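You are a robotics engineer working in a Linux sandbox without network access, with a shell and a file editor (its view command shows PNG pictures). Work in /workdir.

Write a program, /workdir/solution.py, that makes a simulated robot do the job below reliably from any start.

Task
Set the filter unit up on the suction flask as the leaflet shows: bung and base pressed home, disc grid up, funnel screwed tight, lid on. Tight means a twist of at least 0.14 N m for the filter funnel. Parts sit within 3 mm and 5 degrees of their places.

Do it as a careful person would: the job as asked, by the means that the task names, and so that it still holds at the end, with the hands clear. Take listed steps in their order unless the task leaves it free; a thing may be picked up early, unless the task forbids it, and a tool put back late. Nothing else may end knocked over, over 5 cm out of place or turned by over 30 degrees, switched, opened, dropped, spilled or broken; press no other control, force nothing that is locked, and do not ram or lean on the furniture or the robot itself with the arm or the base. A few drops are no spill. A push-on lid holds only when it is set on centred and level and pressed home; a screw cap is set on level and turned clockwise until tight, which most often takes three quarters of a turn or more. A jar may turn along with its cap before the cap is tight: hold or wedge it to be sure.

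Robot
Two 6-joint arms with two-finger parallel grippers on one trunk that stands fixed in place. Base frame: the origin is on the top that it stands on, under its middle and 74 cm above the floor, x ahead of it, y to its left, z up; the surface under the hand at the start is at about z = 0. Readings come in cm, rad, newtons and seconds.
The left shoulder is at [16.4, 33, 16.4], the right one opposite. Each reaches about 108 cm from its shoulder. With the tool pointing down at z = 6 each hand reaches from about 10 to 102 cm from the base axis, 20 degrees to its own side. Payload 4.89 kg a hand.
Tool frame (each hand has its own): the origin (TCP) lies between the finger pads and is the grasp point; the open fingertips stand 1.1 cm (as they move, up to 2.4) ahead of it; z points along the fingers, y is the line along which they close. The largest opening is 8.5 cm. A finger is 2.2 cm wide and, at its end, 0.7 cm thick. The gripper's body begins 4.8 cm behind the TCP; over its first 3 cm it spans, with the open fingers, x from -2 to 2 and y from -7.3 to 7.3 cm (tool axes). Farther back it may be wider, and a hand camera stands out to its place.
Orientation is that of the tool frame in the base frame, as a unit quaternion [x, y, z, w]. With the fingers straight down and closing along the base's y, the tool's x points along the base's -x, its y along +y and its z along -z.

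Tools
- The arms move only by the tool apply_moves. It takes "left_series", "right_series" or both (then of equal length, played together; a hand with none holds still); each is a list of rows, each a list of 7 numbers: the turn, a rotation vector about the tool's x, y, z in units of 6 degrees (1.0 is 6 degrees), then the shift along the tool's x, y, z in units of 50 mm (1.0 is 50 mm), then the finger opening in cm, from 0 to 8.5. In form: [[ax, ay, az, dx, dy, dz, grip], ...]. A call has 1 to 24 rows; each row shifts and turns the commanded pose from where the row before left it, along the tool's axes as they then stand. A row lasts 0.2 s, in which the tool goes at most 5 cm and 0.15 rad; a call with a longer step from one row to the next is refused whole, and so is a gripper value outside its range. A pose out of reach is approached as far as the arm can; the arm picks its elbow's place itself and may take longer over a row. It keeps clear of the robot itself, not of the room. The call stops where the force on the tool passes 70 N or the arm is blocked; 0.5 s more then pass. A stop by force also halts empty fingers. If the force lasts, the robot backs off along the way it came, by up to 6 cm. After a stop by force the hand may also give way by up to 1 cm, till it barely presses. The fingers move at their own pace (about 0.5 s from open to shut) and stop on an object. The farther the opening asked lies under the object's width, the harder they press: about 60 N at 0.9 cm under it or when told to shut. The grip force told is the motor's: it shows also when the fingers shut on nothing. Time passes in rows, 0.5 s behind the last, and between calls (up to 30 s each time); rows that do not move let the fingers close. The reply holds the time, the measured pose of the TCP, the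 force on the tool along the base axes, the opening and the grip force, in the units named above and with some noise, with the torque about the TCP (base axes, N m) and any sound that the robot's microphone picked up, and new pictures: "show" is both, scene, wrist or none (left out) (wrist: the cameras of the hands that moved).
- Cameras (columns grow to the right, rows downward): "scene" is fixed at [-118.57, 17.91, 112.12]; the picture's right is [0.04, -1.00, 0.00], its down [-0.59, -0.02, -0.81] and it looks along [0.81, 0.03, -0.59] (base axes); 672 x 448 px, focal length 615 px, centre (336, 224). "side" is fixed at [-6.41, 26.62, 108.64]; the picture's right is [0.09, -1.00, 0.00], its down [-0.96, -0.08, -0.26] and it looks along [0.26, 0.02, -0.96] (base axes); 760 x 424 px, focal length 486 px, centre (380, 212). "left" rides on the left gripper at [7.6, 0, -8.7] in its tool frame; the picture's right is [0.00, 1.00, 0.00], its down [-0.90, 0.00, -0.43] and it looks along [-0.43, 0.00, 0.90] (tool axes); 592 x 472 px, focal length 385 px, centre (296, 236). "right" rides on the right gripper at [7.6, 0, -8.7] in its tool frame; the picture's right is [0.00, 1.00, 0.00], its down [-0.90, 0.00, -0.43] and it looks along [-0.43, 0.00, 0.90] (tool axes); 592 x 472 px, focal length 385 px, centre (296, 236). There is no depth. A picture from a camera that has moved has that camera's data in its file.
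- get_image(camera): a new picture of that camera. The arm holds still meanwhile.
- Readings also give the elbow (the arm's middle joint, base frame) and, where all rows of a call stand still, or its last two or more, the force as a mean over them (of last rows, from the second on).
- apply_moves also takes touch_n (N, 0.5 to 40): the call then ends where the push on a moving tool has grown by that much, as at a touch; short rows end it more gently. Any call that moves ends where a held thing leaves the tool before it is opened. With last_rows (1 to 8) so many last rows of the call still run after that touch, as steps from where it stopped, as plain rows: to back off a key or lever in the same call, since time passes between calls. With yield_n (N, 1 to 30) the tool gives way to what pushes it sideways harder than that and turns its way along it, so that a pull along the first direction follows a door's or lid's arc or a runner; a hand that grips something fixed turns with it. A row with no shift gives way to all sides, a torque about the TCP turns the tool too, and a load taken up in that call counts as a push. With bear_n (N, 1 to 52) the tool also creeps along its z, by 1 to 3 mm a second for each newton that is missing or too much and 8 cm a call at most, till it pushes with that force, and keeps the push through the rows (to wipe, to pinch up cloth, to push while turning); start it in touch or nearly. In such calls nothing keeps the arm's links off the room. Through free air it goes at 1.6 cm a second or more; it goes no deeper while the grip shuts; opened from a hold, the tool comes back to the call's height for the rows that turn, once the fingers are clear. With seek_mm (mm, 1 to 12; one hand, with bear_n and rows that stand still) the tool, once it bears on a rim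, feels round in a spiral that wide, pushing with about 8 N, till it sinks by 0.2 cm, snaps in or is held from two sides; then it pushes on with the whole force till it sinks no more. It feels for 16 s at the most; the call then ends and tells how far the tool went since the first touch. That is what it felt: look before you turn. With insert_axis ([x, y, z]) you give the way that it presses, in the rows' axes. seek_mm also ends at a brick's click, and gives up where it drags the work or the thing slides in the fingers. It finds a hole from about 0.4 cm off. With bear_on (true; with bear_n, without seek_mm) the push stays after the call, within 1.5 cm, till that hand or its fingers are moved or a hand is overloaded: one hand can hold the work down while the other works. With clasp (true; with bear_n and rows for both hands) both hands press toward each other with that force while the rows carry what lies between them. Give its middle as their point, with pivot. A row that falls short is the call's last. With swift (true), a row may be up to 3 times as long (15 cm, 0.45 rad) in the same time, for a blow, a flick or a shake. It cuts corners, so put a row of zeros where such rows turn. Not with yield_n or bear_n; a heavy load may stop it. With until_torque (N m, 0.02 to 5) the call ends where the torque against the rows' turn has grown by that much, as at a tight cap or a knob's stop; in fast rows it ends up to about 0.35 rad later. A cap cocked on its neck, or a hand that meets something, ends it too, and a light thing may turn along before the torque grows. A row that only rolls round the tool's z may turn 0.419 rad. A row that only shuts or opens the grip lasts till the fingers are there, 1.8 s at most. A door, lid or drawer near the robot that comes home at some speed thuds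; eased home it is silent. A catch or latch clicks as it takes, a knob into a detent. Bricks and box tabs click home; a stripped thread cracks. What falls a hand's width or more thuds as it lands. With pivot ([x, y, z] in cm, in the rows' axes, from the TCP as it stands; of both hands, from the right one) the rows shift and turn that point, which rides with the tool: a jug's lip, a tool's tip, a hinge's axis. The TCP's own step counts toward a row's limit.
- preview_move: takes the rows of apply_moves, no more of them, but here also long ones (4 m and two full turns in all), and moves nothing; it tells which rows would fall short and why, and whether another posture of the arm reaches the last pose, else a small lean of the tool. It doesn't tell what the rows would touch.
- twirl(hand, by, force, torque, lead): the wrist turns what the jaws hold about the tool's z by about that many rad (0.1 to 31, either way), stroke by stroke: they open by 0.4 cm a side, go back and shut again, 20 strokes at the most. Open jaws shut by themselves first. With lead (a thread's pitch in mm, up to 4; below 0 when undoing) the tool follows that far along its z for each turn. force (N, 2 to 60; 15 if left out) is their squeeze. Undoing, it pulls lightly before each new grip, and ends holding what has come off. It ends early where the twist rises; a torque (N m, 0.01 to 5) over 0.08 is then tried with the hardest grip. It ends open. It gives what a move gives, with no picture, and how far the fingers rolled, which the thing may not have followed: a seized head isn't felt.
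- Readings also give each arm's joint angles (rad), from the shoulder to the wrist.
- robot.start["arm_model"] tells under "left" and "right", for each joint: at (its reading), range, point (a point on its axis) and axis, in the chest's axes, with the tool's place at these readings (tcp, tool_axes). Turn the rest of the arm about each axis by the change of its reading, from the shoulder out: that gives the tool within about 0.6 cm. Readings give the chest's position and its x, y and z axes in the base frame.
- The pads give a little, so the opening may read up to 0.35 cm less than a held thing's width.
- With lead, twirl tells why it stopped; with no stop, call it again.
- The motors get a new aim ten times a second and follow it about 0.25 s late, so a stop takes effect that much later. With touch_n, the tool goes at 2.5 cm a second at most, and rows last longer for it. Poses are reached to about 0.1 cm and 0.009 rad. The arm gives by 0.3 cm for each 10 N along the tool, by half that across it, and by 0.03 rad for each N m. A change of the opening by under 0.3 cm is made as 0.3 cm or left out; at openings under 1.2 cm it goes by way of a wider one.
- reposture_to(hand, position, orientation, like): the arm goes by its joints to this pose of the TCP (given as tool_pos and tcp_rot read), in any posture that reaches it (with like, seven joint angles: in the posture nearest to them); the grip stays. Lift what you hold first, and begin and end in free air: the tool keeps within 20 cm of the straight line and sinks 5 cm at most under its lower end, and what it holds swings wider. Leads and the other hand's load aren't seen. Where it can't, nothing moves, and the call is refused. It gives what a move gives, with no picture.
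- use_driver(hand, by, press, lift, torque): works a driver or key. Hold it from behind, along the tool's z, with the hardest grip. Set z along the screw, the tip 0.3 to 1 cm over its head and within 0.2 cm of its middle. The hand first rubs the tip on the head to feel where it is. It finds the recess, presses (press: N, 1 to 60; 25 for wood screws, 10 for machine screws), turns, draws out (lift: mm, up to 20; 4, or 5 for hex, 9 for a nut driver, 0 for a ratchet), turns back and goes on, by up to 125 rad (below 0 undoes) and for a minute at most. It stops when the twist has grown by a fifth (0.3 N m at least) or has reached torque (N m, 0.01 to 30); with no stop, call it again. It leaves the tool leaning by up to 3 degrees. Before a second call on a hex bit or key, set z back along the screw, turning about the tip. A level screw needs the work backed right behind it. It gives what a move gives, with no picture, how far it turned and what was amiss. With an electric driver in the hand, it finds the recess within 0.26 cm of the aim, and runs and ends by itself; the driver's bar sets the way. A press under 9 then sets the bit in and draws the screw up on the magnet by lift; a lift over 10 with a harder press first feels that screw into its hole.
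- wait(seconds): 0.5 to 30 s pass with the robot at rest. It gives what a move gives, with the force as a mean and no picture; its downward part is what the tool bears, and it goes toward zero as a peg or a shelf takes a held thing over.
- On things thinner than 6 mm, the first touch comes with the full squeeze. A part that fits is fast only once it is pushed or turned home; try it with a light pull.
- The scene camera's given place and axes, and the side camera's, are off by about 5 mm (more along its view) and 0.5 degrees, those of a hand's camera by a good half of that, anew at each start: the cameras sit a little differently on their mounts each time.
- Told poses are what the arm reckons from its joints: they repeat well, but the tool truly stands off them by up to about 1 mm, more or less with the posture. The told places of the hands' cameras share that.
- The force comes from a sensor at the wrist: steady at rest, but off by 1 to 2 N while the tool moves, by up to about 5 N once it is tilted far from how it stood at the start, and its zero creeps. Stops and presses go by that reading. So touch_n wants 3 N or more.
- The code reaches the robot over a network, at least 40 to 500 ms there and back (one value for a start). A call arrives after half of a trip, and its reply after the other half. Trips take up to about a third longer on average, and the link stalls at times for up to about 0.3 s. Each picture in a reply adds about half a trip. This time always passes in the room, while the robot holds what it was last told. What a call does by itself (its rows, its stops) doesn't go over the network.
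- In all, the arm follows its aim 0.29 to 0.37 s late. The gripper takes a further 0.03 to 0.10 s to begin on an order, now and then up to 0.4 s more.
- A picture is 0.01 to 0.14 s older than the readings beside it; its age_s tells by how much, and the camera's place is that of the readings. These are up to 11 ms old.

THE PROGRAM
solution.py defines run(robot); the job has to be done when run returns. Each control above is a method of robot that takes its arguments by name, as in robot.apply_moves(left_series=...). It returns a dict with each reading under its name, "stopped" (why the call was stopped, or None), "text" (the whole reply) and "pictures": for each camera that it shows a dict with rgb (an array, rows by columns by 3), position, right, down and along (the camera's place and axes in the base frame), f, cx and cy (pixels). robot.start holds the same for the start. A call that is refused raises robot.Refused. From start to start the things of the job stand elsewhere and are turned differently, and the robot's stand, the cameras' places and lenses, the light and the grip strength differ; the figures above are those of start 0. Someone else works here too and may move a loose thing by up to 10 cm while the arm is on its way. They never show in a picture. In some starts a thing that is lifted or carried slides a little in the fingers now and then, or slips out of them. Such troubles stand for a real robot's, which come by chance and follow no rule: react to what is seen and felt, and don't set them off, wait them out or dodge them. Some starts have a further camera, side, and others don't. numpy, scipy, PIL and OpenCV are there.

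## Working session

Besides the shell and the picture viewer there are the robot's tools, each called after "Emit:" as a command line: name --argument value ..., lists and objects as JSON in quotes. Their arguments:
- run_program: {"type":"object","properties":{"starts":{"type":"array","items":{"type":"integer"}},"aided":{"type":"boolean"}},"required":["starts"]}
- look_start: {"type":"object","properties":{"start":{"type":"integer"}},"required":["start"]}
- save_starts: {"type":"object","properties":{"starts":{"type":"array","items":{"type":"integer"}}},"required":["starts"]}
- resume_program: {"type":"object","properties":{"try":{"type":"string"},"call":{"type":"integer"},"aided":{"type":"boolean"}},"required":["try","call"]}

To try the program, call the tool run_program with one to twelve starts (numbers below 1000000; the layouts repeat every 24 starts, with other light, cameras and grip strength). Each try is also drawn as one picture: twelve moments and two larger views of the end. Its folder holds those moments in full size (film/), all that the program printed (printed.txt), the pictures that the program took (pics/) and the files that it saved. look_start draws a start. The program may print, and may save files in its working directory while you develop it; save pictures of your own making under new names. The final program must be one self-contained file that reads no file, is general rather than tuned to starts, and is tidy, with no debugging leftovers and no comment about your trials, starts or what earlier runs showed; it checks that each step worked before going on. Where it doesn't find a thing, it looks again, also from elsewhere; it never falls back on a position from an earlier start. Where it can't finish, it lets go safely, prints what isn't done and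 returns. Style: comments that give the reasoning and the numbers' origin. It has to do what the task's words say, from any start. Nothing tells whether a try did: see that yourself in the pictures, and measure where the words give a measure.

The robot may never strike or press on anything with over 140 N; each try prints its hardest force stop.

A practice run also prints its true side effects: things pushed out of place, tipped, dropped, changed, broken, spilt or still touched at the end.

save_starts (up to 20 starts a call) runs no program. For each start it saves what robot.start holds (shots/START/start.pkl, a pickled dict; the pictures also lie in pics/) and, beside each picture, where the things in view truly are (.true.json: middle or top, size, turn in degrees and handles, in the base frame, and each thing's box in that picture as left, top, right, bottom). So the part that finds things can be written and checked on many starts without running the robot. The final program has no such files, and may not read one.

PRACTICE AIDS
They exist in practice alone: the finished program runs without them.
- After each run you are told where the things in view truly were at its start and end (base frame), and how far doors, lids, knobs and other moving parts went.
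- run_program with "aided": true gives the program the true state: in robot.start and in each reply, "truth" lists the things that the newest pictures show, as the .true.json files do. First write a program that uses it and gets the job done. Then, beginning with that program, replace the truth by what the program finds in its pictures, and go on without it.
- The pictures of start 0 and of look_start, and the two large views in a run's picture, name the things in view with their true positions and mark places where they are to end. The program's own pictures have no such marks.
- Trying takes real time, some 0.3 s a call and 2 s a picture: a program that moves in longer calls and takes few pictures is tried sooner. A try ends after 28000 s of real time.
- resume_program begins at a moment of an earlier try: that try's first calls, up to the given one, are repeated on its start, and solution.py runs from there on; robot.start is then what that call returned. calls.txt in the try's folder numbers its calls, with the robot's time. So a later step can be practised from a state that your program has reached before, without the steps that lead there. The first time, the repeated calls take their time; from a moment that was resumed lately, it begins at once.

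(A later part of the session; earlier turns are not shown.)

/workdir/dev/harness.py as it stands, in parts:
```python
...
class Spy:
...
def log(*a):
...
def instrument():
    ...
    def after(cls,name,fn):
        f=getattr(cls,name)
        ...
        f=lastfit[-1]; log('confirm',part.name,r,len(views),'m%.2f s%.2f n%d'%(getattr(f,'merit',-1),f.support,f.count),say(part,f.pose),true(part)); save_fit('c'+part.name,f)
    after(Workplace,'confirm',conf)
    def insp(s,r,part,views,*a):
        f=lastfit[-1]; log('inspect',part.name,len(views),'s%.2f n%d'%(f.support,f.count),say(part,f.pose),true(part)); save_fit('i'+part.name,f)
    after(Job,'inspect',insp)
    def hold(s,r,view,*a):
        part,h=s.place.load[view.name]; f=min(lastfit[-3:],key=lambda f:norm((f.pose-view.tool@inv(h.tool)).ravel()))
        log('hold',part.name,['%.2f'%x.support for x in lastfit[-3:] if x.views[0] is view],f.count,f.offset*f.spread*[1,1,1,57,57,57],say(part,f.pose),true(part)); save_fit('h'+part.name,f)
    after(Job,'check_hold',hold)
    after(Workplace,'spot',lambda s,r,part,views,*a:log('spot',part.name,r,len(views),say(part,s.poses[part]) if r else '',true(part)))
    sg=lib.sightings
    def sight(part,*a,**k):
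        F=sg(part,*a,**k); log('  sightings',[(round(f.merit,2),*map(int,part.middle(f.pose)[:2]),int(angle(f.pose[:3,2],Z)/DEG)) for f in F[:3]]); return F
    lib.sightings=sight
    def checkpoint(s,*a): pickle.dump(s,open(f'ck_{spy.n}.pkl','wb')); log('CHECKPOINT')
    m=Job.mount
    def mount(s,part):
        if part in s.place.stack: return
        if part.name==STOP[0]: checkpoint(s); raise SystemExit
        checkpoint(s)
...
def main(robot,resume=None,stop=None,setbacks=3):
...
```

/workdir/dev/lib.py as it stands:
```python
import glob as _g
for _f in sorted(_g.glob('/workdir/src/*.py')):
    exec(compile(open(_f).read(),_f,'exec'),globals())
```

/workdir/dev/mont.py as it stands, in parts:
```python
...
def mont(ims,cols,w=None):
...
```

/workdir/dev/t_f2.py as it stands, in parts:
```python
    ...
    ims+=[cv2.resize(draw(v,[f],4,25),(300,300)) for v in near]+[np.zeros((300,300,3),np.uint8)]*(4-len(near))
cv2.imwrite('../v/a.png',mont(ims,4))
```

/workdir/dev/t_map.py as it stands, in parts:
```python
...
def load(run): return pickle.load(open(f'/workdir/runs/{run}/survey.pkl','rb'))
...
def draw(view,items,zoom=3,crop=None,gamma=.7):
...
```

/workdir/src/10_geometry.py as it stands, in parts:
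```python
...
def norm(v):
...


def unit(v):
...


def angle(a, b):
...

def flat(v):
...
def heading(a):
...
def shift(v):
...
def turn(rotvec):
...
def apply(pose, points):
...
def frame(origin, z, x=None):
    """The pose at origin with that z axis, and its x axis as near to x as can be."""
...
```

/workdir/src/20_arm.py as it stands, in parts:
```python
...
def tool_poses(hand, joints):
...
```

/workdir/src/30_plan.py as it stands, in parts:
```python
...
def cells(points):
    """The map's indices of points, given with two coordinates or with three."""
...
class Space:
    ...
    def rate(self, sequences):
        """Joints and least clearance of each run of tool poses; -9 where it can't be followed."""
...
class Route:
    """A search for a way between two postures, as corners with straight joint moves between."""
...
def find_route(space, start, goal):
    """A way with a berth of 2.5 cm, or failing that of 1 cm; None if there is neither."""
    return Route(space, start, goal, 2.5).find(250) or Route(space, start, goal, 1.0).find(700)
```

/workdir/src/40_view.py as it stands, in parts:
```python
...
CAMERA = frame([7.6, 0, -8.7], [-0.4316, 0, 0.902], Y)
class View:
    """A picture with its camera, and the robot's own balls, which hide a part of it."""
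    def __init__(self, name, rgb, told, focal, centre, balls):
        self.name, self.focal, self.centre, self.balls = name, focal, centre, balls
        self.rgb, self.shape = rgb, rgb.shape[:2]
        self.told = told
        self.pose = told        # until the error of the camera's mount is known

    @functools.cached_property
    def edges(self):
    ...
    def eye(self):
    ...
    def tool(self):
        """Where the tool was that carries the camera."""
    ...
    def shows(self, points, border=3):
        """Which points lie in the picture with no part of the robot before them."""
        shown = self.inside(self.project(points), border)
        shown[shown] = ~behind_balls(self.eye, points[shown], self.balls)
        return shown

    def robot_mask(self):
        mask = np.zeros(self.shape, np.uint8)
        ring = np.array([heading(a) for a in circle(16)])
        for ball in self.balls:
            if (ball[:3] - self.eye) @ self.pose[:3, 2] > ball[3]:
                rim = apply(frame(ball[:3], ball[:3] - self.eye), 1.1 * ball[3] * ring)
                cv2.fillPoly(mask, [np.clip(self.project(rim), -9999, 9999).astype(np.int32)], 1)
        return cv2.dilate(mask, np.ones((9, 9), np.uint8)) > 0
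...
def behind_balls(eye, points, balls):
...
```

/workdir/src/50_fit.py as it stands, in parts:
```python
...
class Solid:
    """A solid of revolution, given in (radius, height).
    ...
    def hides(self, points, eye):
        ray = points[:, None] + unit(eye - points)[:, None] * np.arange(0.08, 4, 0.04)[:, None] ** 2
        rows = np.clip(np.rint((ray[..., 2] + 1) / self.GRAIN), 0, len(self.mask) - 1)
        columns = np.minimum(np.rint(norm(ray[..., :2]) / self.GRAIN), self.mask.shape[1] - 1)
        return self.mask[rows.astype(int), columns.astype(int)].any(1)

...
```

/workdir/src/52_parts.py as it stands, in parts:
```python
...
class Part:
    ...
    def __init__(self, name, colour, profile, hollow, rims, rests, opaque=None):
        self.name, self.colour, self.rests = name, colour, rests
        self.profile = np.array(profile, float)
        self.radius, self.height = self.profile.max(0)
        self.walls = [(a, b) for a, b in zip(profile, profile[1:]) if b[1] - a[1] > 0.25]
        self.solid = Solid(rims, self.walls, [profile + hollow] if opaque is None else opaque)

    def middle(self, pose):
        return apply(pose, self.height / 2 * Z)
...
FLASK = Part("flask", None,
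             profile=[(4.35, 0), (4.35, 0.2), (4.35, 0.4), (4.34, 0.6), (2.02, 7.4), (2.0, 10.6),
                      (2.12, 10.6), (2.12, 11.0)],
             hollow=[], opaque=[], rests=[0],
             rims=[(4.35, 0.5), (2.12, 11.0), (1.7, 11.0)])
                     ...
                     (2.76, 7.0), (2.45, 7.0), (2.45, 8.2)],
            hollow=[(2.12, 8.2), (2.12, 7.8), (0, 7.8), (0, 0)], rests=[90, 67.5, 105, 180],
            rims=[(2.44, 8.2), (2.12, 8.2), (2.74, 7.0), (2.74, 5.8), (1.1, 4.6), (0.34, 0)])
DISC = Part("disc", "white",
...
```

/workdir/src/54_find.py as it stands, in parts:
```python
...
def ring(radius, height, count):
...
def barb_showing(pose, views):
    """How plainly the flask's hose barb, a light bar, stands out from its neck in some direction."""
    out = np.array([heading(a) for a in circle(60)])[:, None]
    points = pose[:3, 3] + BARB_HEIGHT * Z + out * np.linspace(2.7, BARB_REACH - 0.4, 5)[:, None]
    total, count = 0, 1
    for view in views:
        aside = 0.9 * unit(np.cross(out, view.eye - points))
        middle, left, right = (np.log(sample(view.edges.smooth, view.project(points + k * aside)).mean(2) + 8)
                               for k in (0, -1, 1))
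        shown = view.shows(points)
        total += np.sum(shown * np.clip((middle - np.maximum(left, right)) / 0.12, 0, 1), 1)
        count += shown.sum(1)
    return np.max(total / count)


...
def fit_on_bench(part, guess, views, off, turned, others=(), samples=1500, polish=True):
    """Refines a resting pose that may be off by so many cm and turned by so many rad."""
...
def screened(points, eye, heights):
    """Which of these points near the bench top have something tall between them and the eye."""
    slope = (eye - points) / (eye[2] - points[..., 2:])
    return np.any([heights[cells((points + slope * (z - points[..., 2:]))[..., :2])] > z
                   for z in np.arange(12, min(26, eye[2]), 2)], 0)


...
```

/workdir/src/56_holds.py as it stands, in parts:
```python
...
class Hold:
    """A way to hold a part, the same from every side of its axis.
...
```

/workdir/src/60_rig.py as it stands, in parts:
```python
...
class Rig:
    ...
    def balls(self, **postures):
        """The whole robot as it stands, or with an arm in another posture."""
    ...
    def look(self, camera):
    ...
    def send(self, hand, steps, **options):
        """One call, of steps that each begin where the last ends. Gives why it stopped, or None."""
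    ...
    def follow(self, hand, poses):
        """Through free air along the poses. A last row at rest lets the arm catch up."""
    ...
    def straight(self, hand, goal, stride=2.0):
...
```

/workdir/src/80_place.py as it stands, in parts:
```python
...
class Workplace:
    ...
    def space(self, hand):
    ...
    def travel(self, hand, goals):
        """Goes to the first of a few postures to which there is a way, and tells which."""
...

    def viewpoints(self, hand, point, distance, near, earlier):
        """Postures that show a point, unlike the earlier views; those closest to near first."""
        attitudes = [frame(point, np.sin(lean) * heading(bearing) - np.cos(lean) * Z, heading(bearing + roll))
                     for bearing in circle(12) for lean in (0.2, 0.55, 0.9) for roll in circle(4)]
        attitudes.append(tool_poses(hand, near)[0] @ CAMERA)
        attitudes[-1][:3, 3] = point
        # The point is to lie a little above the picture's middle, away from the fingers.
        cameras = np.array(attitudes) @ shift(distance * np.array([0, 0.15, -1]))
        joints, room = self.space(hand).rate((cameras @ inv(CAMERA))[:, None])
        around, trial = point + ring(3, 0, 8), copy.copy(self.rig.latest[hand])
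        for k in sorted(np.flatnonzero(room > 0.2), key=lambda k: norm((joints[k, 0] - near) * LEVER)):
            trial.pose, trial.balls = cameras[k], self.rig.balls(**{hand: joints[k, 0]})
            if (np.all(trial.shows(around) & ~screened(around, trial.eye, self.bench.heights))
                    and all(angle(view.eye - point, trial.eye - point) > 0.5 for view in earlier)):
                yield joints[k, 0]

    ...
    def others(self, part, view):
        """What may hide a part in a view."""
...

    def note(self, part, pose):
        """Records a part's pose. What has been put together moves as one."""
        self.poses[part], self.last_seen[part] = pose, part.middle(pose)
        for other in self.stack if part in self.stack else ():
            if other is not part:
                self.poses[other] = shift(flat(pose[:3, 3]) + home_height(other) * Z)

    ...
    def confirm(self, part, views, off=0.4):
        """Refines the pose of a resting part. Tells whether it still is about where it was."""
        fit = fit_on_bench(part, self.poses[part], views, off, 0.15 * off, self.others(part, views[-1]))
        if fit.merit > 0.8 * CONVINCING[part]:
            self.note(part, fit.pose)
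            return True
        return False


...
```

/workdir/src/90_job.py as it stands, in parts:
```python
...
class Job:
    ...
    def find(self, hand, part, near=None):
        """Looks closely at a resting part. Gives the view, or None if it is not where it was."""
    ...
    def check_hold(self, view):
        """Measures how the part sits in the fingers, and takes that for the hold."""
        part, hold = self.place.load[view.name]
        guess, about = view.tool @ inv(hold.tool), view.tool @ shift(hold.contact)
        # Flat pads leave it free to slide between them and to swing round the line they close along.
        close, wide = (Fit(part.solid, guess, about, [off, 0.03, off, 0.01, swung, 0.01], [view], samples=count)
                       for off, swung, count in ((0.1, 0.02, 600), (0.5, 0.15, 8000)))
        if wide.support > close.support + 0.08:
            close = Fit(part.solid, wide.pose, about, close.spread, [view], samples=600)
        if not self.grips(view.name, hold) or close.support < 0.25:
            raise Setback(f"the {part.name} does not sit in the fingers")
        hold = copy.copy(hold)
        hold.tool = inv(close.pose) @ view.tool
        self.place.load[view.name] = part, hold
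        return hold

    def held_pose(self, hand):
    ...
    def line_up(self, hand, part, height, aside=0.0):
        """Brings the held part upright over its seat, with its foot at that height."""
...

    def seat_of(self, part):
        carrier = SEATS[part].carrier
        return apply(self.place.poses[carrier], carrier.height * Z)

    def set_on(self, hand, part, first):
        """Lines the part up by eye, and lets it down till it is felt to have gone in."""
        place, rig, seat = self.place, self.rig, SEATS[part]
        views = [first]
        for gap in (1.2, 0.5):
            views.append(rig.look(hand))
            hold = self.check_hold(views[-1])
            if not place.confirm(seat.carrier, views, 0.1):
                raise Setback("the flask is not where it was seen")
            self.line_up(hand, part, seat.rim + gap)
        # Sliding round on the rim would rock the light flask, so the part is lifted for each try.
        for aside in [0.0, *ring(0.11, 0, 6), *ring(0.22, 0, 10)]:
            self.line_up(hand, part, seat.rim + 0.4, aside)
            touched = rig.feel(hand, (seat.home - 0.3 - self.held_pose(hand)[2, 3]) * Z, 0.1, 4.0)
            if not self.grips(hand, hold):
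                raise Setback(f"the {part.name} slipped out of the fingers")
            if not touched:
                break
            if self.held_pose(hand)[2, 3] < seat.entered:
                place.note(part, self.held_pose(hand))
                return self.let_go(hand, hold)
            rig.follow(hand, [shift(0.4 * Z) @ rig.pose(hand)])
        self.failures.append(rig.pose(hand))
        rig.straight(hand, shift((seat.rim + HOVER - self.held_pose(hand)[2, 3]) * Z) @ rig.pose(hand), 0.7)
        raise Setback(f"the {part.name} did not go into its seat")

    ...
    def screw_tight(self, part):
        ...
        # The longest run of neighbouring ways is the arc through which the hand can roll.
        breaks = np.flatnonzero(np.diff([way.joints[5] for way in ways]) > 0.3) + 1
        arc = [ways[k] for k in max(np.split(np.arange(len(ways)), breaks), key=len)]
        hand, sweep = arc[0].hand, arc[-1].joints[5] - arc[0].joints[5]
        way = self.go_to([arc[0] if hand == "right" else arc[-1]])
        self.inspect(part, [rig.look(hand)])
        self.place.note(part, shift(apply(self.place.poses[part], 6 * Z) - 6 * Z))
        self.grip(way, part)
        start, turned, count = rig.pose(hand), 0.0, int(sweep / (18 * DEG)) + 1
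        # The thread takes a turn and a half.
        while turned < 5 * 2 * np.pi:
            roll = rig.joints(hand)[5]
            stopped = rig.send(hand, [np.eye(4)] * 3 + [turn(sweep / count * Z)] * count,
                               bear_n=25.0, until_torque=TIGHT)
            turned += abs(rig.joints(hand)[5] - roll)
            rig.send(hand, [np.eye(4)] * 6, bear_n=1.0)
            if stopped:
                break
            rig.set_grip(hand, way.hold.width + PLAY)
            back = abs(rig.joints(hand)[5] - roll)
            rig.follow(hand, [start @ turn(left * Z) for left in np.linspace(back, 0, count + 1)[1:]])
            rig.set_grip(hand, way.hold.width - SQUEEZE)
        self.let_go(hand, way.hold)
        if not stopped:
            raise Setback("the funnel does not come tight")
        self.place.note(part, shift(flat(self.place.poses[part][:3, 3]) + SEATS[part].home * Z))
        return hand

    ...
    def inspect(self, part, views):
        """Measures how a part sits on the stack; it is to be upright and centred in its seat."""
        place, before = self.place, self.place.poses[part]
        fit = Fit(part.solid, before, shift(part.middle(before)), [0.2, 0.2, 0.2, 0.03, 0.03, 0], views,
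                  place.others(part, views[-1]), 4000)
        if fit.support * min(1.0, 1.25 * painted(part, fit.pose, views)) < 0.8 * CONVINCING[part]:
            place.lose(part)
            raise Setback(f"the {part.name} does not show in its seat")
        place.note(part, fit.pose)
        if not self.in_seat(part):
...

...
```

View /workdir/v/a.png

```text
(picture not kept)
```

```bash
cd /workdir/dev; cat t_refine.py; cat > t_b.py <<'E'
from t_map import *
import harness
job=pickle.load(open('/workdir/runs/023_start4/ck_199.pkl','rb'))
fs=sorted(glob.glob('/workdir/runs/023_start4/pics/*left.png')); print([os.path.basename(f) for f in fs[-18:]])
print(json.load(open(fs[-1].replace('.png','.json'))).keys())
E
python3 t_b.py
```

```text
from t_models import *
def refine_model(sol,fits,fixed=(),its=5,verbose=True):
    """joint linear correction of rims (dr,dz) and walls (dr0,dr1) and the per-view poses"""
    for it in range(its):
        nf=len(sol.rims)+len(sol.walls); N=2*nf+6*len(fits); A=np.zeros((N,N)); b=np.zeros(N); stat=np.zeros((nf,3)); reach=[3,2.5,2,1.5,1.2,1][min(it,5)]
        for i,f in enumerate(fits):
            sl=np.arange(2*nf+6*i,2*nf+6*i+6); A[sl,sl]+=1; b[sl]-=f.offset
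            nud=f.motion(f.offset+.01*np.eye(6))@inv(f.motion(f.offset)); P=f.motion(f.offset)@f.guess
            for k in range(nf):
                one=copy.copy(sol); rim=k<len(sol.rims)
                one.rims=sol.rims[k:k+1] if rim else np.array([[.001,500.]]); one.walls=[] if rim else sol.walls[k-len(sol.rims)][None]
                f.shape=one
                for v,p,px,n in f.outlines(f.offset):
                    loc=apply(inv(P),p); ok=loc[:,2]<400; p,px,n,loc=p[ok],px[ok],n[ok],loc[ok]
                    if not len(p): continue
                    out=unit(flat(loc))@P[:3,:3].T
                    jr=np.sum((v.project(p+.01*out)-px)*n,1)/.01; jz=np.sum((v.project(p+.01*P[:3,2])-px)*n,1)/.01
                    if not rim: w=one.walls[0]; t=(loc[:,2]-w[0,1])/(w[1,1]-w[0,1]); jr,jz=jr*(1-t),jr*t
                    J=np.vstack([jr,jz,np.sum((f.moved(v,nud,p)-px)*n,2)/.01]); m,c=v.edges.nearest(px,n,reach); w=c**2/(1+(m/(.7*reach))**2)**2/4
                    idx=np.r_[2*k,2*k+1,sl]; A[np.ix_(idx,idx)]+=J*w@J.T; b[idx]+=J@(w*m); stat[k]+=[len(m),np.sum(c*(abs(m)<1)),np.sum(c)]
            f.shape=sol
        d=np.arange(2*nf); A[d,d]+=1/.1**2
        for k in fixed: A[k,k]+=1e8
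        x=np.linalg.solve(A,b); dx=x[:2*nf].reshape(-1,2)
        sol.rims+=dx[:len(sol.rims)]; sol.walls[:,:,0]+=dx[len(sol.rims):]
        for i,f in enumerate(fits): f.offset=f.offset+x[2*nf+6*i:2*nf+6*i+6]
    if verbose:
        with np.printoptions(precision=3):
            for e,s in zip([*sol.rims,*sol.walls],stat): print('  ',e.ravel(),int(s[0]),'%.2f %.2f'%(s[1]/max(1,s[0]),s[2]/max(1,s[0])))
        o=np.array([f.offset*f.spread for f in fits])[:,:3]; ray=np.array([unit(f.about[:3,3]-f.views[0].eye)@f.about[:3,:3] for f in fits])
        print('  mean offset',o.mean(0),'sd',o.std(0),'along ray %.3f'%np.mean(np.sum(o*ray,1)))
if __name__=='__main__':
    V=sh('006')+sh('007')+sh('008')[:9]+sh('009')[2:6]+sh('010')[5:]; ims=[]
    for k,fixed in dict(flask=[1],bung=[4,5],base=[9],disc=[0,3],funnel=[0,1],lid=[4,5]).items():
        fits=[]
        for i,v in enumerate(V):
            t=v.T[NAMES[k]]
            if (t['tilt']>3 and i>12) or norm(t['centre']-v.eye)>30 or (k=='flask' and i in(6,7)): continue
            P=true_pose(k,v.T); others=[(SOLIDS[o],true_pose(o,v.T)) for o in NAMES if o!=k]
            f=Fit(SOLIDS[k],P,shift(t['centre']),[.15,.15,.1,.01,.01,.05*(P[2,2]<.5)],[v],others)
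            if f.count>60 and f.support>.2: fits.append(f)
        print(k,len(fits)); refine_model(SOLIDS[k],fits,fixed)
        if k in('flask','funnel','base'): ims+=[cv2.resize(draw(f.views[0],[f],2 if k!='base' else 3,8),(400,400),interpolation=cv2.INTER_AREA) for f in sorted(fits,key=lambda f:-f.count*f.support)[:4]]
    cv2.imwrite('/workdir/v/a.png',mont(ims,4))
['123_left.png', '125_left.png', '127_left.png', '140_left.png', '148_left.png', '150_left.png', '153_left.png', '156_left.png', '162_left.png', '165_left.png', '167_left.png', '169_left.png', '217_left.png', '225_left.png', '228_left.png', '231_left.png', '239_left.png', '241_left.png']
dict_keys(['position', 'right', 'down', 'along', 'f', 'cx', 'cy', 'age_s'])
```

```bash
cd /workdir/dev; cat > t_b.py <<'E'
from t_map import *
import harness
job=pickle.load(open('/workdir/runs/023_start4/ck_199.pkl','rb'))
def pv(n):
    f=f'/workdir/runs/023_start4/pics/{n}_left.png'; j=json.load(open(f.replace('.png','.json')))
    v=View('left',cv2.imread(f)[...,::-1].copy(),frame(j['position'],j['along'],j['right']),j['f'],np.array([j['cx'],j['cy']])-.5,np.zeros((0,4))); v.pose=v.told@job.rig.mount['left']; return v
ims=[]
v=pv(156); h=Hold(5.5,6.4,1.3,0,30*DEG); f=Fit(BASE.solid,v.tool@inv(h.tool),v.tool@shift(h.contact),[.1,.03,.1,.01,.02,.01],[v]); print(f.offset*f.spread)
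ims.append(draw(v,[f],3,None)[300:1400,500:1300])
P,V=pickle.load(open('/workdir/runs/025_start4/fit_0252_cbase.pkl','rb')); f=fit_on_bench(BASE,P,V[-1:],.1,0); ims.append(draw(V[-1],[f],5,None)[:1100,1080:1880])
cv2.imwrite('../v/a.png',mont(ims,2))
E
python3 t_b.py
```

```text
[ 0.   -0.01  0.01  0.   -0.   -0.  ]
```

View /workdir/v/a.png

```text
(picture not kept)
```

```bash
cd /workdir; python3 - <<'E'
def sub(p,*pairs):
    s=open(p).read()
    for a,b in pairs:
        assert a in s,(p,a)
        s=s.replace(a,b)
    open(p,'w').write(s)
open('dev/ed.py','w').write('''def sub(p,*pairs):
    p='/workdir/'+p; s=open(p).read()
    for a,b in pairs:
        assert a in s,(p,a)
        s=s.replace(a,b)
    open(p,'w').write(s)
def cut(p,a,b,new):
    p='/workdir/'+p; s=open(p).read(); i=s.index(a); j=s.index(b,i) if b else len(s)
    open(p,'w').write(s[:i]+new+s[j:])
''')
import sys; sys.path.insert(0,'dev')
from ed import *
sub('src/40_view.py',('''        self.pose = told        # until the error of the camera's mount is known
''','''        self.pose = told        # until the error of the camera's mount is known
        self.held = []          # the (solid, pose) of what the hand carries before its camera
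'''),('''        shown[shown] = ~behind_balls(self.eye, points[shown], self.balls)
        return shown
''','''        shown[shown] = ~behind_balls(self.eye, points[shown], self.balls)
        return shown

    def hidden(self, points, things):
        """Which points lie behind any of some (solid, pose) pairs."""
        hidden = np.zeros(len(points), bool)
        for solid, pose in things:
            hidden |= solid.hides(apply(inv(pose), points), apply(inv(pose), self.eye))
        return hidden
'''))
sub('src/50_fit.py',('''            shown = view.shows(points)
            for solid, place in self.others:
                shown[shown] = ~solid.hides(apply(inv(place), points[shown]), apply(inv(place), view.eye))
''','''            shown = view.shows(points) & ~view.hidden(points, [*self.others, *view.held])
'''),('''        ray = points[:, None] + unit(eye - points)[:, None] * np.arange(0.08, 4, 0.04)[:, None] ** 2
''','''        # The steps along each ray begin short, for the thin walls next to a rim.
        ray = points[:, None] + unit(eye - points)[:, None] * np.arange(0.08, 4.6, 0.04)[:, None] ** 2
'''))
sub('src/52_parts.py',('''if opaque is None else opaque)
''','''if opaque is None else opaque)
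        self.bulk = Solid([], [], [profile + [(0, self.height), (0, 0)]])    # for what it hides
'''),('(2.12, 8.2), (2.12, 7.8)','(2.18, 8.2), (2.12, 7.8)'),('(2.44, 8.2), (2.12, 8.2)','(2.44, 8.2), (2.18, 8.2)'))
sub('src/30_plan.py',('''    """A way with a berth of 2.5 cm, or failing that of 1 cm; None if there is neither."""
    return Route(space, start, goal, 2.5).find(250) or Route(space, start, goal, 1.0).find(700)
''','''    """A way with a berth of 2.5 cm, or failing that with a smaller one; None if there is none."""
    routes = (Route(space, start, goal, berth).find(rounds)
              for berth, rounds in ((2.5, 200), (1.0, 400), (0.2, 400)))
    return next(filter(None, routes), None)
'''))
cut('src/80_place.py','    def viewpoints','    def note','''    def look(self, hand):
        view = self.rig.look(hand)
        view.held = self.carried(hand, view.tool)
        return view

    def carried(self, hand, tool):
        return [(part.bulk, tool @ inv(hold.tool)) for holder, (part, hold) in self.load.items()
                if holder == hand]

    def viewpoints(self, hand, point, distance, near, earlier):
        """Postures that show a point, unlike the earlier views; those closest to near first."""
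        attitudes = [frame(point, np.sin(lean) * heading(bearing) - np.cos(lean) * Z, heading(bearing + roll))
                     for bearing in circle(12) for lean in (0.2, 0.55, 0.9) for roll in circle(4)]
        attitudes.append(tool_poses(hand, near)[0] @ CAMERA)
        attitudes[-1][:3, 3] = point
        # The point is to lie above the picture's middle, away from the fingers, or else beside a load.
        sights = [[0, 0.15, -1]] + ([[0.45, 0.2, -1], [-0.45, 0.2, -1]] if hand in self.load else [])
        cameras = np.array([attitude @ shift(distance * unit(np.array(sight)))
                            for attitude in attitudes for sight in sights])
        joints, room = self.space(hand).rate((cameras @ inv(CAMERA))[:, None])
        around, trial = point + ring(2.8, 0, 8), copy.copy(self.rig.latest[hand])
        for k in sorted(np.flatnonzero(room > 0.2), key=lambda k: norm((joints[k, 0] - near) * LEVER)):
            trial.pose, trial.balls = cameras[k], self.rig.balls(**{hand: joints[k, 0]})
            before = self.carried(hand, cameras[k] @ inv(CAMERA)) + [
                (part.bulk, pose) for part, pose in self.poses.items() if norm(flat(pose[:3, 3] - point)) > 6.5]
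            if (trial.shows(around).all() and not trial.hidden(around, before).any()
                    and not screened(around, trial.eye, self.bench.heights).any()
                    and all(angle(view.eye - point, trial.eye - point) > 0.5 for view in earlier)):
                yield joints[k, 0]

    def look_at(self, hand, point, distance, near=None, earlier=()):
        near = self.rig.joints(hand) if near is None else near
        self.travel(hand, self.viewpoints(hand, point, distance, near, earlier))
        return self.look(hand)

    def neighbours(self, part):
        """The other parts that are near enough to hide some of it. Glass hides nothing."""
        return [(other.solid, pose) for other, pose in self.poses.items() if other not in (part, FLASK)
                and norm(flat(other.middle(pose) - part.middle(self.poses[part]))) < 12]

''')
sub('src/80_place.py',("self.others(part, views[-1])","self.neighbours(part)"))
sub('src/54_find.py',('''    """Which of these points near the bench top have something tall between them and the eye."""''','''    """Which of these points have something tall between them and the eye."""'''),
('''    return np.any([heights[cells((points + slope * (z - points[..., 2:]))[..., :2])] > z
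                   for z in np.arange(12, min(26, eye[2]), 2)], 0)''','''    return np.any([(heights[cells((points + slope * (z - points[..., 2:]))[..., :2])] > z)
                   & (points[..., 2] < z) & (z < eye[2]) for z in range(12, 26, 2)], 0)'''))
sub('src/90_job.py',("place.others(part, views[-1])","place.neighbours(part)"),
('''        self.place.load[view.name] = part, hold
        return hold''','''        self.place.load[view.name] = part, hold
        view.held = self.place.carried(view.name, view.tool)
        return hold'''),
('''            back = abs(rig.joints(hand)[5] - roll)
            rig.follow(hand, [start @ turn(left * Z) for left in np.linspace(back, 0, count + 1)[1:]])
''','''            rig.send(hand, [turn(-abs(rig.joints(hand)[5] - roll) / count * Z)] * count + [np.eye(4)])
'''),("start, turned, count = rig.pose(hand), 0.0,","turned, count = 0.0,"),
('''        for gap in (1.2, 0.5):''','''        for gap in (1.6, 1.0):'''),
('''            self.line_up(hand, part, seat.rim + 0.4, aside)
''','''            # The joints lag by about 1 mm in the way they last went: the aim is set on the way down.
            for gap in (0.7, 0.5, 0.3):
                self.line_up(hand, part, seat.rim + gap, aside)
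'''),
('''            rig.follow(hand, [shift(0.4 * Z) @ rig.pose(hand)])
        self.failures.append(rig.pose(hand))
        rig.straight(hand, shift((seat.rim + HOVER - self.held_pose(hand)[2, 3]) * Z) @ rig.pose(hand), 0.7)
''','''            self.lift_to(hand, seat.rim + 1.0)
        self.failures.append(rig.pose(hand))
        self.lift_to(hand, seat.rim + HOVER)
'''),
('''    def seat_of(self''','''    def lift_to(self, hand, height):
        self.rig.straight(hand, shift((height - self.held_pose(hand)[2, 3]) * Z) @ self.rig.pose(hand), 0.7)

    def seat_of(self'''))
sub('dev/harness.py',('''    after(Job,'check_hold',hold)
''','''    after(Job,'check_hold',hold)
    def lu(s,r,hand,part,height,aside=0.): log('    lineup',round(height,2),(s.held_pose(hand)[:3,3]-flat(s.seat_of(part))-aside-height*Z),aside)
    after(Job,'line_up',lu)
'''))
E
ls runs/025_start4/ck*; cat > solution.py <<'E'
import sys; sys.path.insert(0,'/workdir/dev')
import harness
def run(robot): harness.main(robot,setbacks=2)
E
```

```text
runs/025_start4/ck_199.pkl
runs/025_start4/ck_211.pkl
runs/025_start4/ck_237.pkl
runs/025_start4/ck_276.pkl
```

Emit:
run_program --starts '[6,23]' --aided true

```text
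start 6: the program ran to its end; ended at 599 s after 423 calls; force stops 0; side effects: wj filter base is still touched; picture: runs/026_start6/film.png
truly, at the start (base frame, cm): suction flask middle [50.8, -24.7, 5.5], turned -121.0 degrees; filter disc middle [58.3, -46.6, 0.5], turned 161.0 degrees; funnel lid middle [42.7, -37.9, 1.3], turned 84.0 degrees; silicone bung middle [38.6, -18.6, 1.4], turned 143.0 degrees; filter base middle [60.3, -33.1, 2.8], turned -140.0 degrees; filter funnel middle [47.0, -12.5, 2.8], turned -32.0 degrees; filter leaflet middle [38.3, -70.0, 13.3], turned 129.0 degrees; stem holder middle [68.2, -54.1, 1.8], turned 135.0 degrees; green oxygen sensor middle [23.6, -8.1, 4.3], turned 135.0 degrees
truly, at the end (base frame, cm): suction flask middle [50.9, -24.6, 5.5], turned -121.0 degrees; filter disc middle [58.3, -46.6, 0.5], turned 161.0 degrees; funnel lid middle [42.7, -37.9, 1.3], turned 84.0 degrees; silicone bung middle [51.0, -24.4, 11.1], turned 144.0 degrees; filter base middle [51.8, -24.2, 19.4], turned 44.0 degrees; filter funnel middle [47.0, -12.5, 2.8], turned -32.0 degrees; green oxygen sensor middle [23.6, -8.1, 4.3], turned 135.0 degrees; stem holder middle [68.2, -54.1, 1.8], turned 135.0 degrees; blue acidity sensor middle [21.1, -5.5, 4.3], turned 135.0 degrees; yellow turbidity sensor middle [18.5, -3.0, 4.3], turned 135.0 degrees
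base: the base did not go into its seat
base: the base did not go into its seat
too many Setback('the base did not go into its seat')
stack 2 calls 423 real 619 cpu 68

start 23: the program ran to its end; ended at 810 s after 432 calls; force stops 0; side effects: wj filter base is still touched; picture: runs/026_start23/film.png
truly, at the start (base frame, cm): suction flask middle [38.7, -33.3, 5.5], turned -107.0 degrees; filter disc middle [40.3, -50.9, 0.5], turned -42.0 degrees; funnel lid middle [49.5, -42.7, 1.3], turned 125.0 degrees; silicone bung middle [59.5, -42.8, 1.4], turned -47.0 degrees; filter base middle [20.5, -44.3, 2.8], turned -150.0 degrees; filter funnel middle [46.6, -59.8, 2.8], turned -168.0 degrees; filter leaflet middle [43.4, -7.5, 13.3], turned -47.0 degrees; green oxygen sensor middle [57.7, -66.2, 4.3], turned -45.0 degrees; blue acidity sensor middle [60.3, -68.7, 4.3], turned -45.0 degrees; yellow turbidity sensor middle [62.8, -71.3, 4.3], turned -45.0 degrees
truly, at the end (base frame, cm): suction flask middle [38.8, -33.3, 5.5], turned -107.0 degrees; filter disc middle [40.3, -50.9, 0.5], turned -42.0 degrees; funnel lid middle [49.5, -42.7, 1.3], turned 125.0 degrees; silicone bung middle [38.9, -33.1, 11.1], turned -15.0 degrees; filter base middle [39.1, -33.6, 19.3], turned -115.0 degrees; filter funnel middle [46.6, -59.8, 2.8], turned -168.0 degrees; filter leaflet middle [43.4, -7.5, 13.3], turned -47.0 degrees; stem holder middle [13.1, -20.1, 1.8], turned -45.0 degrees; green oxygen sensor middle [57.7, -66.2, 4.3], turned -45.0 degrees; blue acidity sensor middle [60.3, -68.7, 4.3], turned -45.0 degrees
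base: the base did not go into its seat
base: the base did not go into its seat
too many Setback('the base did not go into its seat')
stack 2 calls 432 real 758 cpu 72
```

```bash
cd /workdir/runs; for s in 6 23; do sed -n '/grip way.*base/,$p' 026_start$s/log.txt | cut -c1-175 | head -34; echo; done; python3 /workdir/dev/mont.py /workdir/v/a.png 4 330 $(ls 026_start6/fit_*hbase.jpg | head -4) $(ls 026_start23/fit_*hbase.jpg | head -4)
```

```text
[133 241s] grip way(left 45 c2.7) base
[135 245s]   l {'touch_n': 6.0} n21 g7.3 [62.29, -31.35, 3.24] F [-1.2, 0.7, 0.5] M [-0.01, -0.11, 0.06] op 7.27 0.1 
[136 246s]   l {} n2 g4.8 [62.32, -31.33, 3.21] F [-0.9, 0.6, 1.6] M [0.06, -0.15, 0.03] op 5.52 41.4 
[137 250s] deliver left base
[138 251s] hold base ['0.57', '0.72', '0.73'] 315 [-0.01 -0.    0.01 -0.05 -0.    0.05] [ 60.35 -33.21   5.2 ] tilt 88.7 z 5.11 TRUE [60.3, -33.1, 5.8] y-64.0 t90 z2.9
[142 264s] confirm bung True 1 m0.98 s0.98 n85 [ 50.91 -24.5   10.81] tilt 0.2 z 9.46 TRUE [51.0, -24.4, 11.1] y144.0 t0 z9.7
[143 266s] set_on left base
[144 267s] hold base ['0.71', '0.71'] 317 [ 0.    0.    0.   -0.08  0.05  0.07] [ 51.09 -24.35  19.45] tilt 0.2 z 15.35 TRUE [51.5, -24.1, 19.5] y45.0 t1 z15.3
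[144 267s] confirm bung True 2 m0.95 s0.95 n208 [ 50.92 -24.45  10.86] tilt 0.2 z 9.51 TRUE [51.0, -24.4, 11.1] y144.0 t0 z9.7
[145 270s]     lineup 14.0 [-0.04  0.04  0.07] 0.0
[146 271s] hold base ['0.67', '0.68'] 317 [ 0.    0.   -0.01  0.01  0.02 -0.02] [ 50.98 -24.34  18.06] tilt 0.3 z 13.96 TRUE [51.4, -24.1, 18.1] y45.0 t1 z13.9
[146 271s] confirm bung True 3 m0.93 s0.93 n340 [ 50.95 -24.42  10.92] tilt 0.2 z 9.57 TRUE [51.0, -24.4, 11.1] y144.0 t0 z9.7
[147 273s]     lineup 13.4 [-0.03 -0.07 -0.08] 0.0
[148 274s]     lineup 13.1 [-0.04  0.07  0.01] 0.0
[149 275s]     lineup 12.9 [ 0.06 -0.06  0.01] 0.0
[150 276s]     lineup 12.7 [-0.01  0.01 -0.01] 0.0
[151 278s]   l {'touch_n': 4.0} n24 g4.8 [51.75, -23.9, 19.26] F [-0.6, 0.1, 1.0] M [0.01, -0.03, 0.02] op 5.52 41.4 ['st 6: TOUCH']
[153 280s]     lineup 13.1 [ 0.02 -0.01  0.04] [0.11 0.   0.  ]
[154 281s]     lineup 12.9 [0.08 0.01 0.01] [0.11 0.   0.  ]
[155 282s]     lineup 12.7 [-0.04  0.01 -0.05] [0.11 0.   0.  ]
[156 284s]   l {'touch_n': 4.0} n24 g4.8 [51.81, -23.96, 19.26] F [-0.4, 0.6, 1.3] M [-0.01, -0.04, 0.01] op 5.52 41.1 ['st 5: TOUCH']
[158 286s]     lineup 13.1 [0.05 0.   0.02] [0.06 0.1  0.  ]
[159 287s]     lineup 12.9 [-0.03 -0.03  0.02] [0.06 0.1  0.  ]
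[160 288s]     lineup 12.7 [ 0.05 -0.01  0.04] [0.06 0.1  0.  ]
[161 290s]   l {'touch_n': 4.0} n24 g4.8 [51.87, -23.87, 19.24] F [-1.3, 0.4, 1.3] M [0.0, -0.11, 0.05] op 5.52 41.3 ['st 6: TOUCH']
[163 292s]     lineup 13.1 [-0.03  0.01  0.03] [-0.05  0.1   0.  ]
[164 293s]     lineup 12.9 [ 0.02  0.01 -0.  ] [-0.05  0.1   0.  ]
[165 294s]     lineup 12.7 [-0.06 -0.03 -0.01] [-0.05  0.1   0.  ]
[166 296s]   l {'touch_n': 4.0} n24 g4.8 [51.69, -23.9, 19.26] F [-0.4, 0.1, 1.3] M [0.02, -0.05, -0.01] op 5.52 40.7 ['st 6: TOUCH']
[168 299s]     lineup 13.1 [0.05 0.05 0.01] [-0.11  0.    0.  ]
[169 300s]     lineup 12.9 [-0.04 -0.07  0.01] [-0.11  0.    0.  ]
[170 301s]     lineup 12.7 [ 0.02  0.03 -0.04] [-0.11  0.    0.  ]
[171 303s]   l {'touch_n': 4.0} n24 g4.8 [51.65, -23.9, 19.28] F [-0.4, 0.3, 1.2] M [0.01, -0.06, 0.02] op 5.52 41.1 ['st 5: TOUCH']
[173 306s]     lineup 13.1 [ 0.05  0.05 -0.03] [-0.06 -0.1   0.  ]

[144 309s] grip way(right 60 c1.9) base
[146 314s]   r {'touch_n': 6.0} n20 g7.3 [23.0, -43.07, 3.3] F [-1.3, -2.7, -2.1] M [0.27, 0.01, -0.12] op 7.32 0.0 
[147 316s]   r {} n2 g4.8 [23.0, -43.07, 3.33] F [-1.3, -2.6, -1.8] M [0.27, 0.0, -0.12] op 5.56 52.2 
[148 318s] deliver right base
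[149 319s] hold base ['0.44', '0.52'] 238 [-0.01 -0.01 -0.05  0.12 -0.37 -0.2 ] [ 20.75 -44.38   5.87] tilt 91.5 z 5.98 TRUE [20.5, -44.4, 5.8] y121.0 t90 z3.0
[151 326s] confirm bung True 1 m0.91 s0.91 n86 [ 39.04 -33.    11.  ] tilt 0.3 z 9.65 TRUE [38.9, -33.1, 11.1] y-15.0 t0 z9.7
[152 330s] set_on right base
[153 332s] hold base ['0.54', '0.57'] 235 [-0.09  0.01  0.04 -0.02 -1.25  0.03] [ 39.21 -32.96  19.54] tilt 1.2 z 15.44 TRUE [39.0, -33.3, 19.4] y-113.0 t1 z15.2
[153 332s] confirm bung True 2 m0.89 s0.89 n159 [ 39.03 -33.    11.05] tilt 0.3 z 9.70 TRUE [38.9, -33.1, 11.1] y-15.0 t0 z9.7
[154 335s]     lineup 14.0 [0.02 0.04 0.03] 0.0
[155 336s] hold base ['0.55', '0.58'] 232 [-0.04  0.01  0.02  0.05 -0.47 -0.09] [ 39.19 -32.93  18.12] tilt 0.6 z 14.02 TRUE [39.0, -33.3, 17.9] y-113.0 t0 z13.8
[155 337s] confirm bung True 3 m0.88 s0.88 n272 [ 39.02 -33.02  11.06] tilt 0.3 z 9.71 TRUE [38.9, -33.1, 11.1] y-15.0 t0 z9.7
[156 339s]     lineup 13.4 [-0.06  0.02 -0.02] 0.0
[157 341s]     lineup 13.1 [-0.03 -0.01  0.01] 0.0
[158 342s]     lineup 12.9 [0.01 0.   0.02] 0.0
[159 344s]     lineup 12.7 [ 0.08 -0.01 -0.01] 0.0
[160 345s]   r {'touch_n': 4.0} n24 g4.8 [38.9, -33.69, 19.32] F [0.7, -0.3, 2.6] M [-0.26, 0.09, 0.06] op 5.53 49.9 ['st 3: TOUCH']
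[162 348s]     lineup 13.1 [-0.07  0.02 -0.02] [0.11 0.   0.  ]
[163 350s]     lineup 12.9 [ 0.1  -0.01  0.08] [0.11 0.   0.  ]
[164 352s]     lineup 12.7 [-0.08  0.03 -0.05] [0.11 0.   0.  ]
[165 353s]   r {'touch_n': 4.0} n24 g4.8 [38.89, -33.65, 19.21] F [0.5, -0.3, 2.9] M [-0.24, 0.1, 0.05] op 5.53 50.3 ['st 4: TOUCH']
[167 357s]     lineup 13.1 [ 0.02 -0.01 -0.03] [0.06 0.1  0.  ]
[168 358s]     lineup 12.9 [-0.    0.03  0.04] [0.06 0.1  0.  ]
[169 360s]     lineup 12.7 [-0.   -0.08 -0.03] [0.06 0.1  0.  ]
[170 362s]   r {'touch_n': 4.0} n24 g4.8 [38.9, -33.65, 19.21] F [1.0, 0.1, 3.6] M [-0.37, 0.15, 0.08] op 5.53 49.7 ['st 4: TOUCH']
[172 365s]     lineup 13.1 [0.02 0.06 0.03] [-0.05  0.1   0.  ]
[173 366s]     lineup 12.9 [ 0.05 -0.09  0.01] [-0.05  0.1   0.  ]
[174 368s]     lineup 12.7 [-0.12  0.04  0.  ] [-0.05  0.1   0.  ]
[175 370s]   r {'touch_n': 4.0} n24 g4.8 [38.69, -33.49, 19.12] F [1.8, -0.6, 2.3] M [-0.21, 0.12, 0.12] op 5.53 49.3 ['st 6: TOUCH']
[177 373s]     lineup 13.1 [-0.06  0.08  0.05] [-0.11  0.    0.  ]
[178 374s]     lineup 12.9 [0.1  0.02 0.01] [-0.11  0.    0.  ]
[179 376s]     lineup 12.7 [-0.    0.01 -0.01] [-0.11  0.    0.  ]
[180 377s]   r {'touch_n': 4.0} n24 g4.8 [38.7, -33.68, 19.21] F [0.9, 0.3, 3.3] M [-0.31, 0.11, 0.07] op 5.53 49.8 ['st 3: TOUCH']
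[182 380s]     lineup 13.1 [ 0.    0.02 -0.05] [-0.06 -0.1   0.  ]
```

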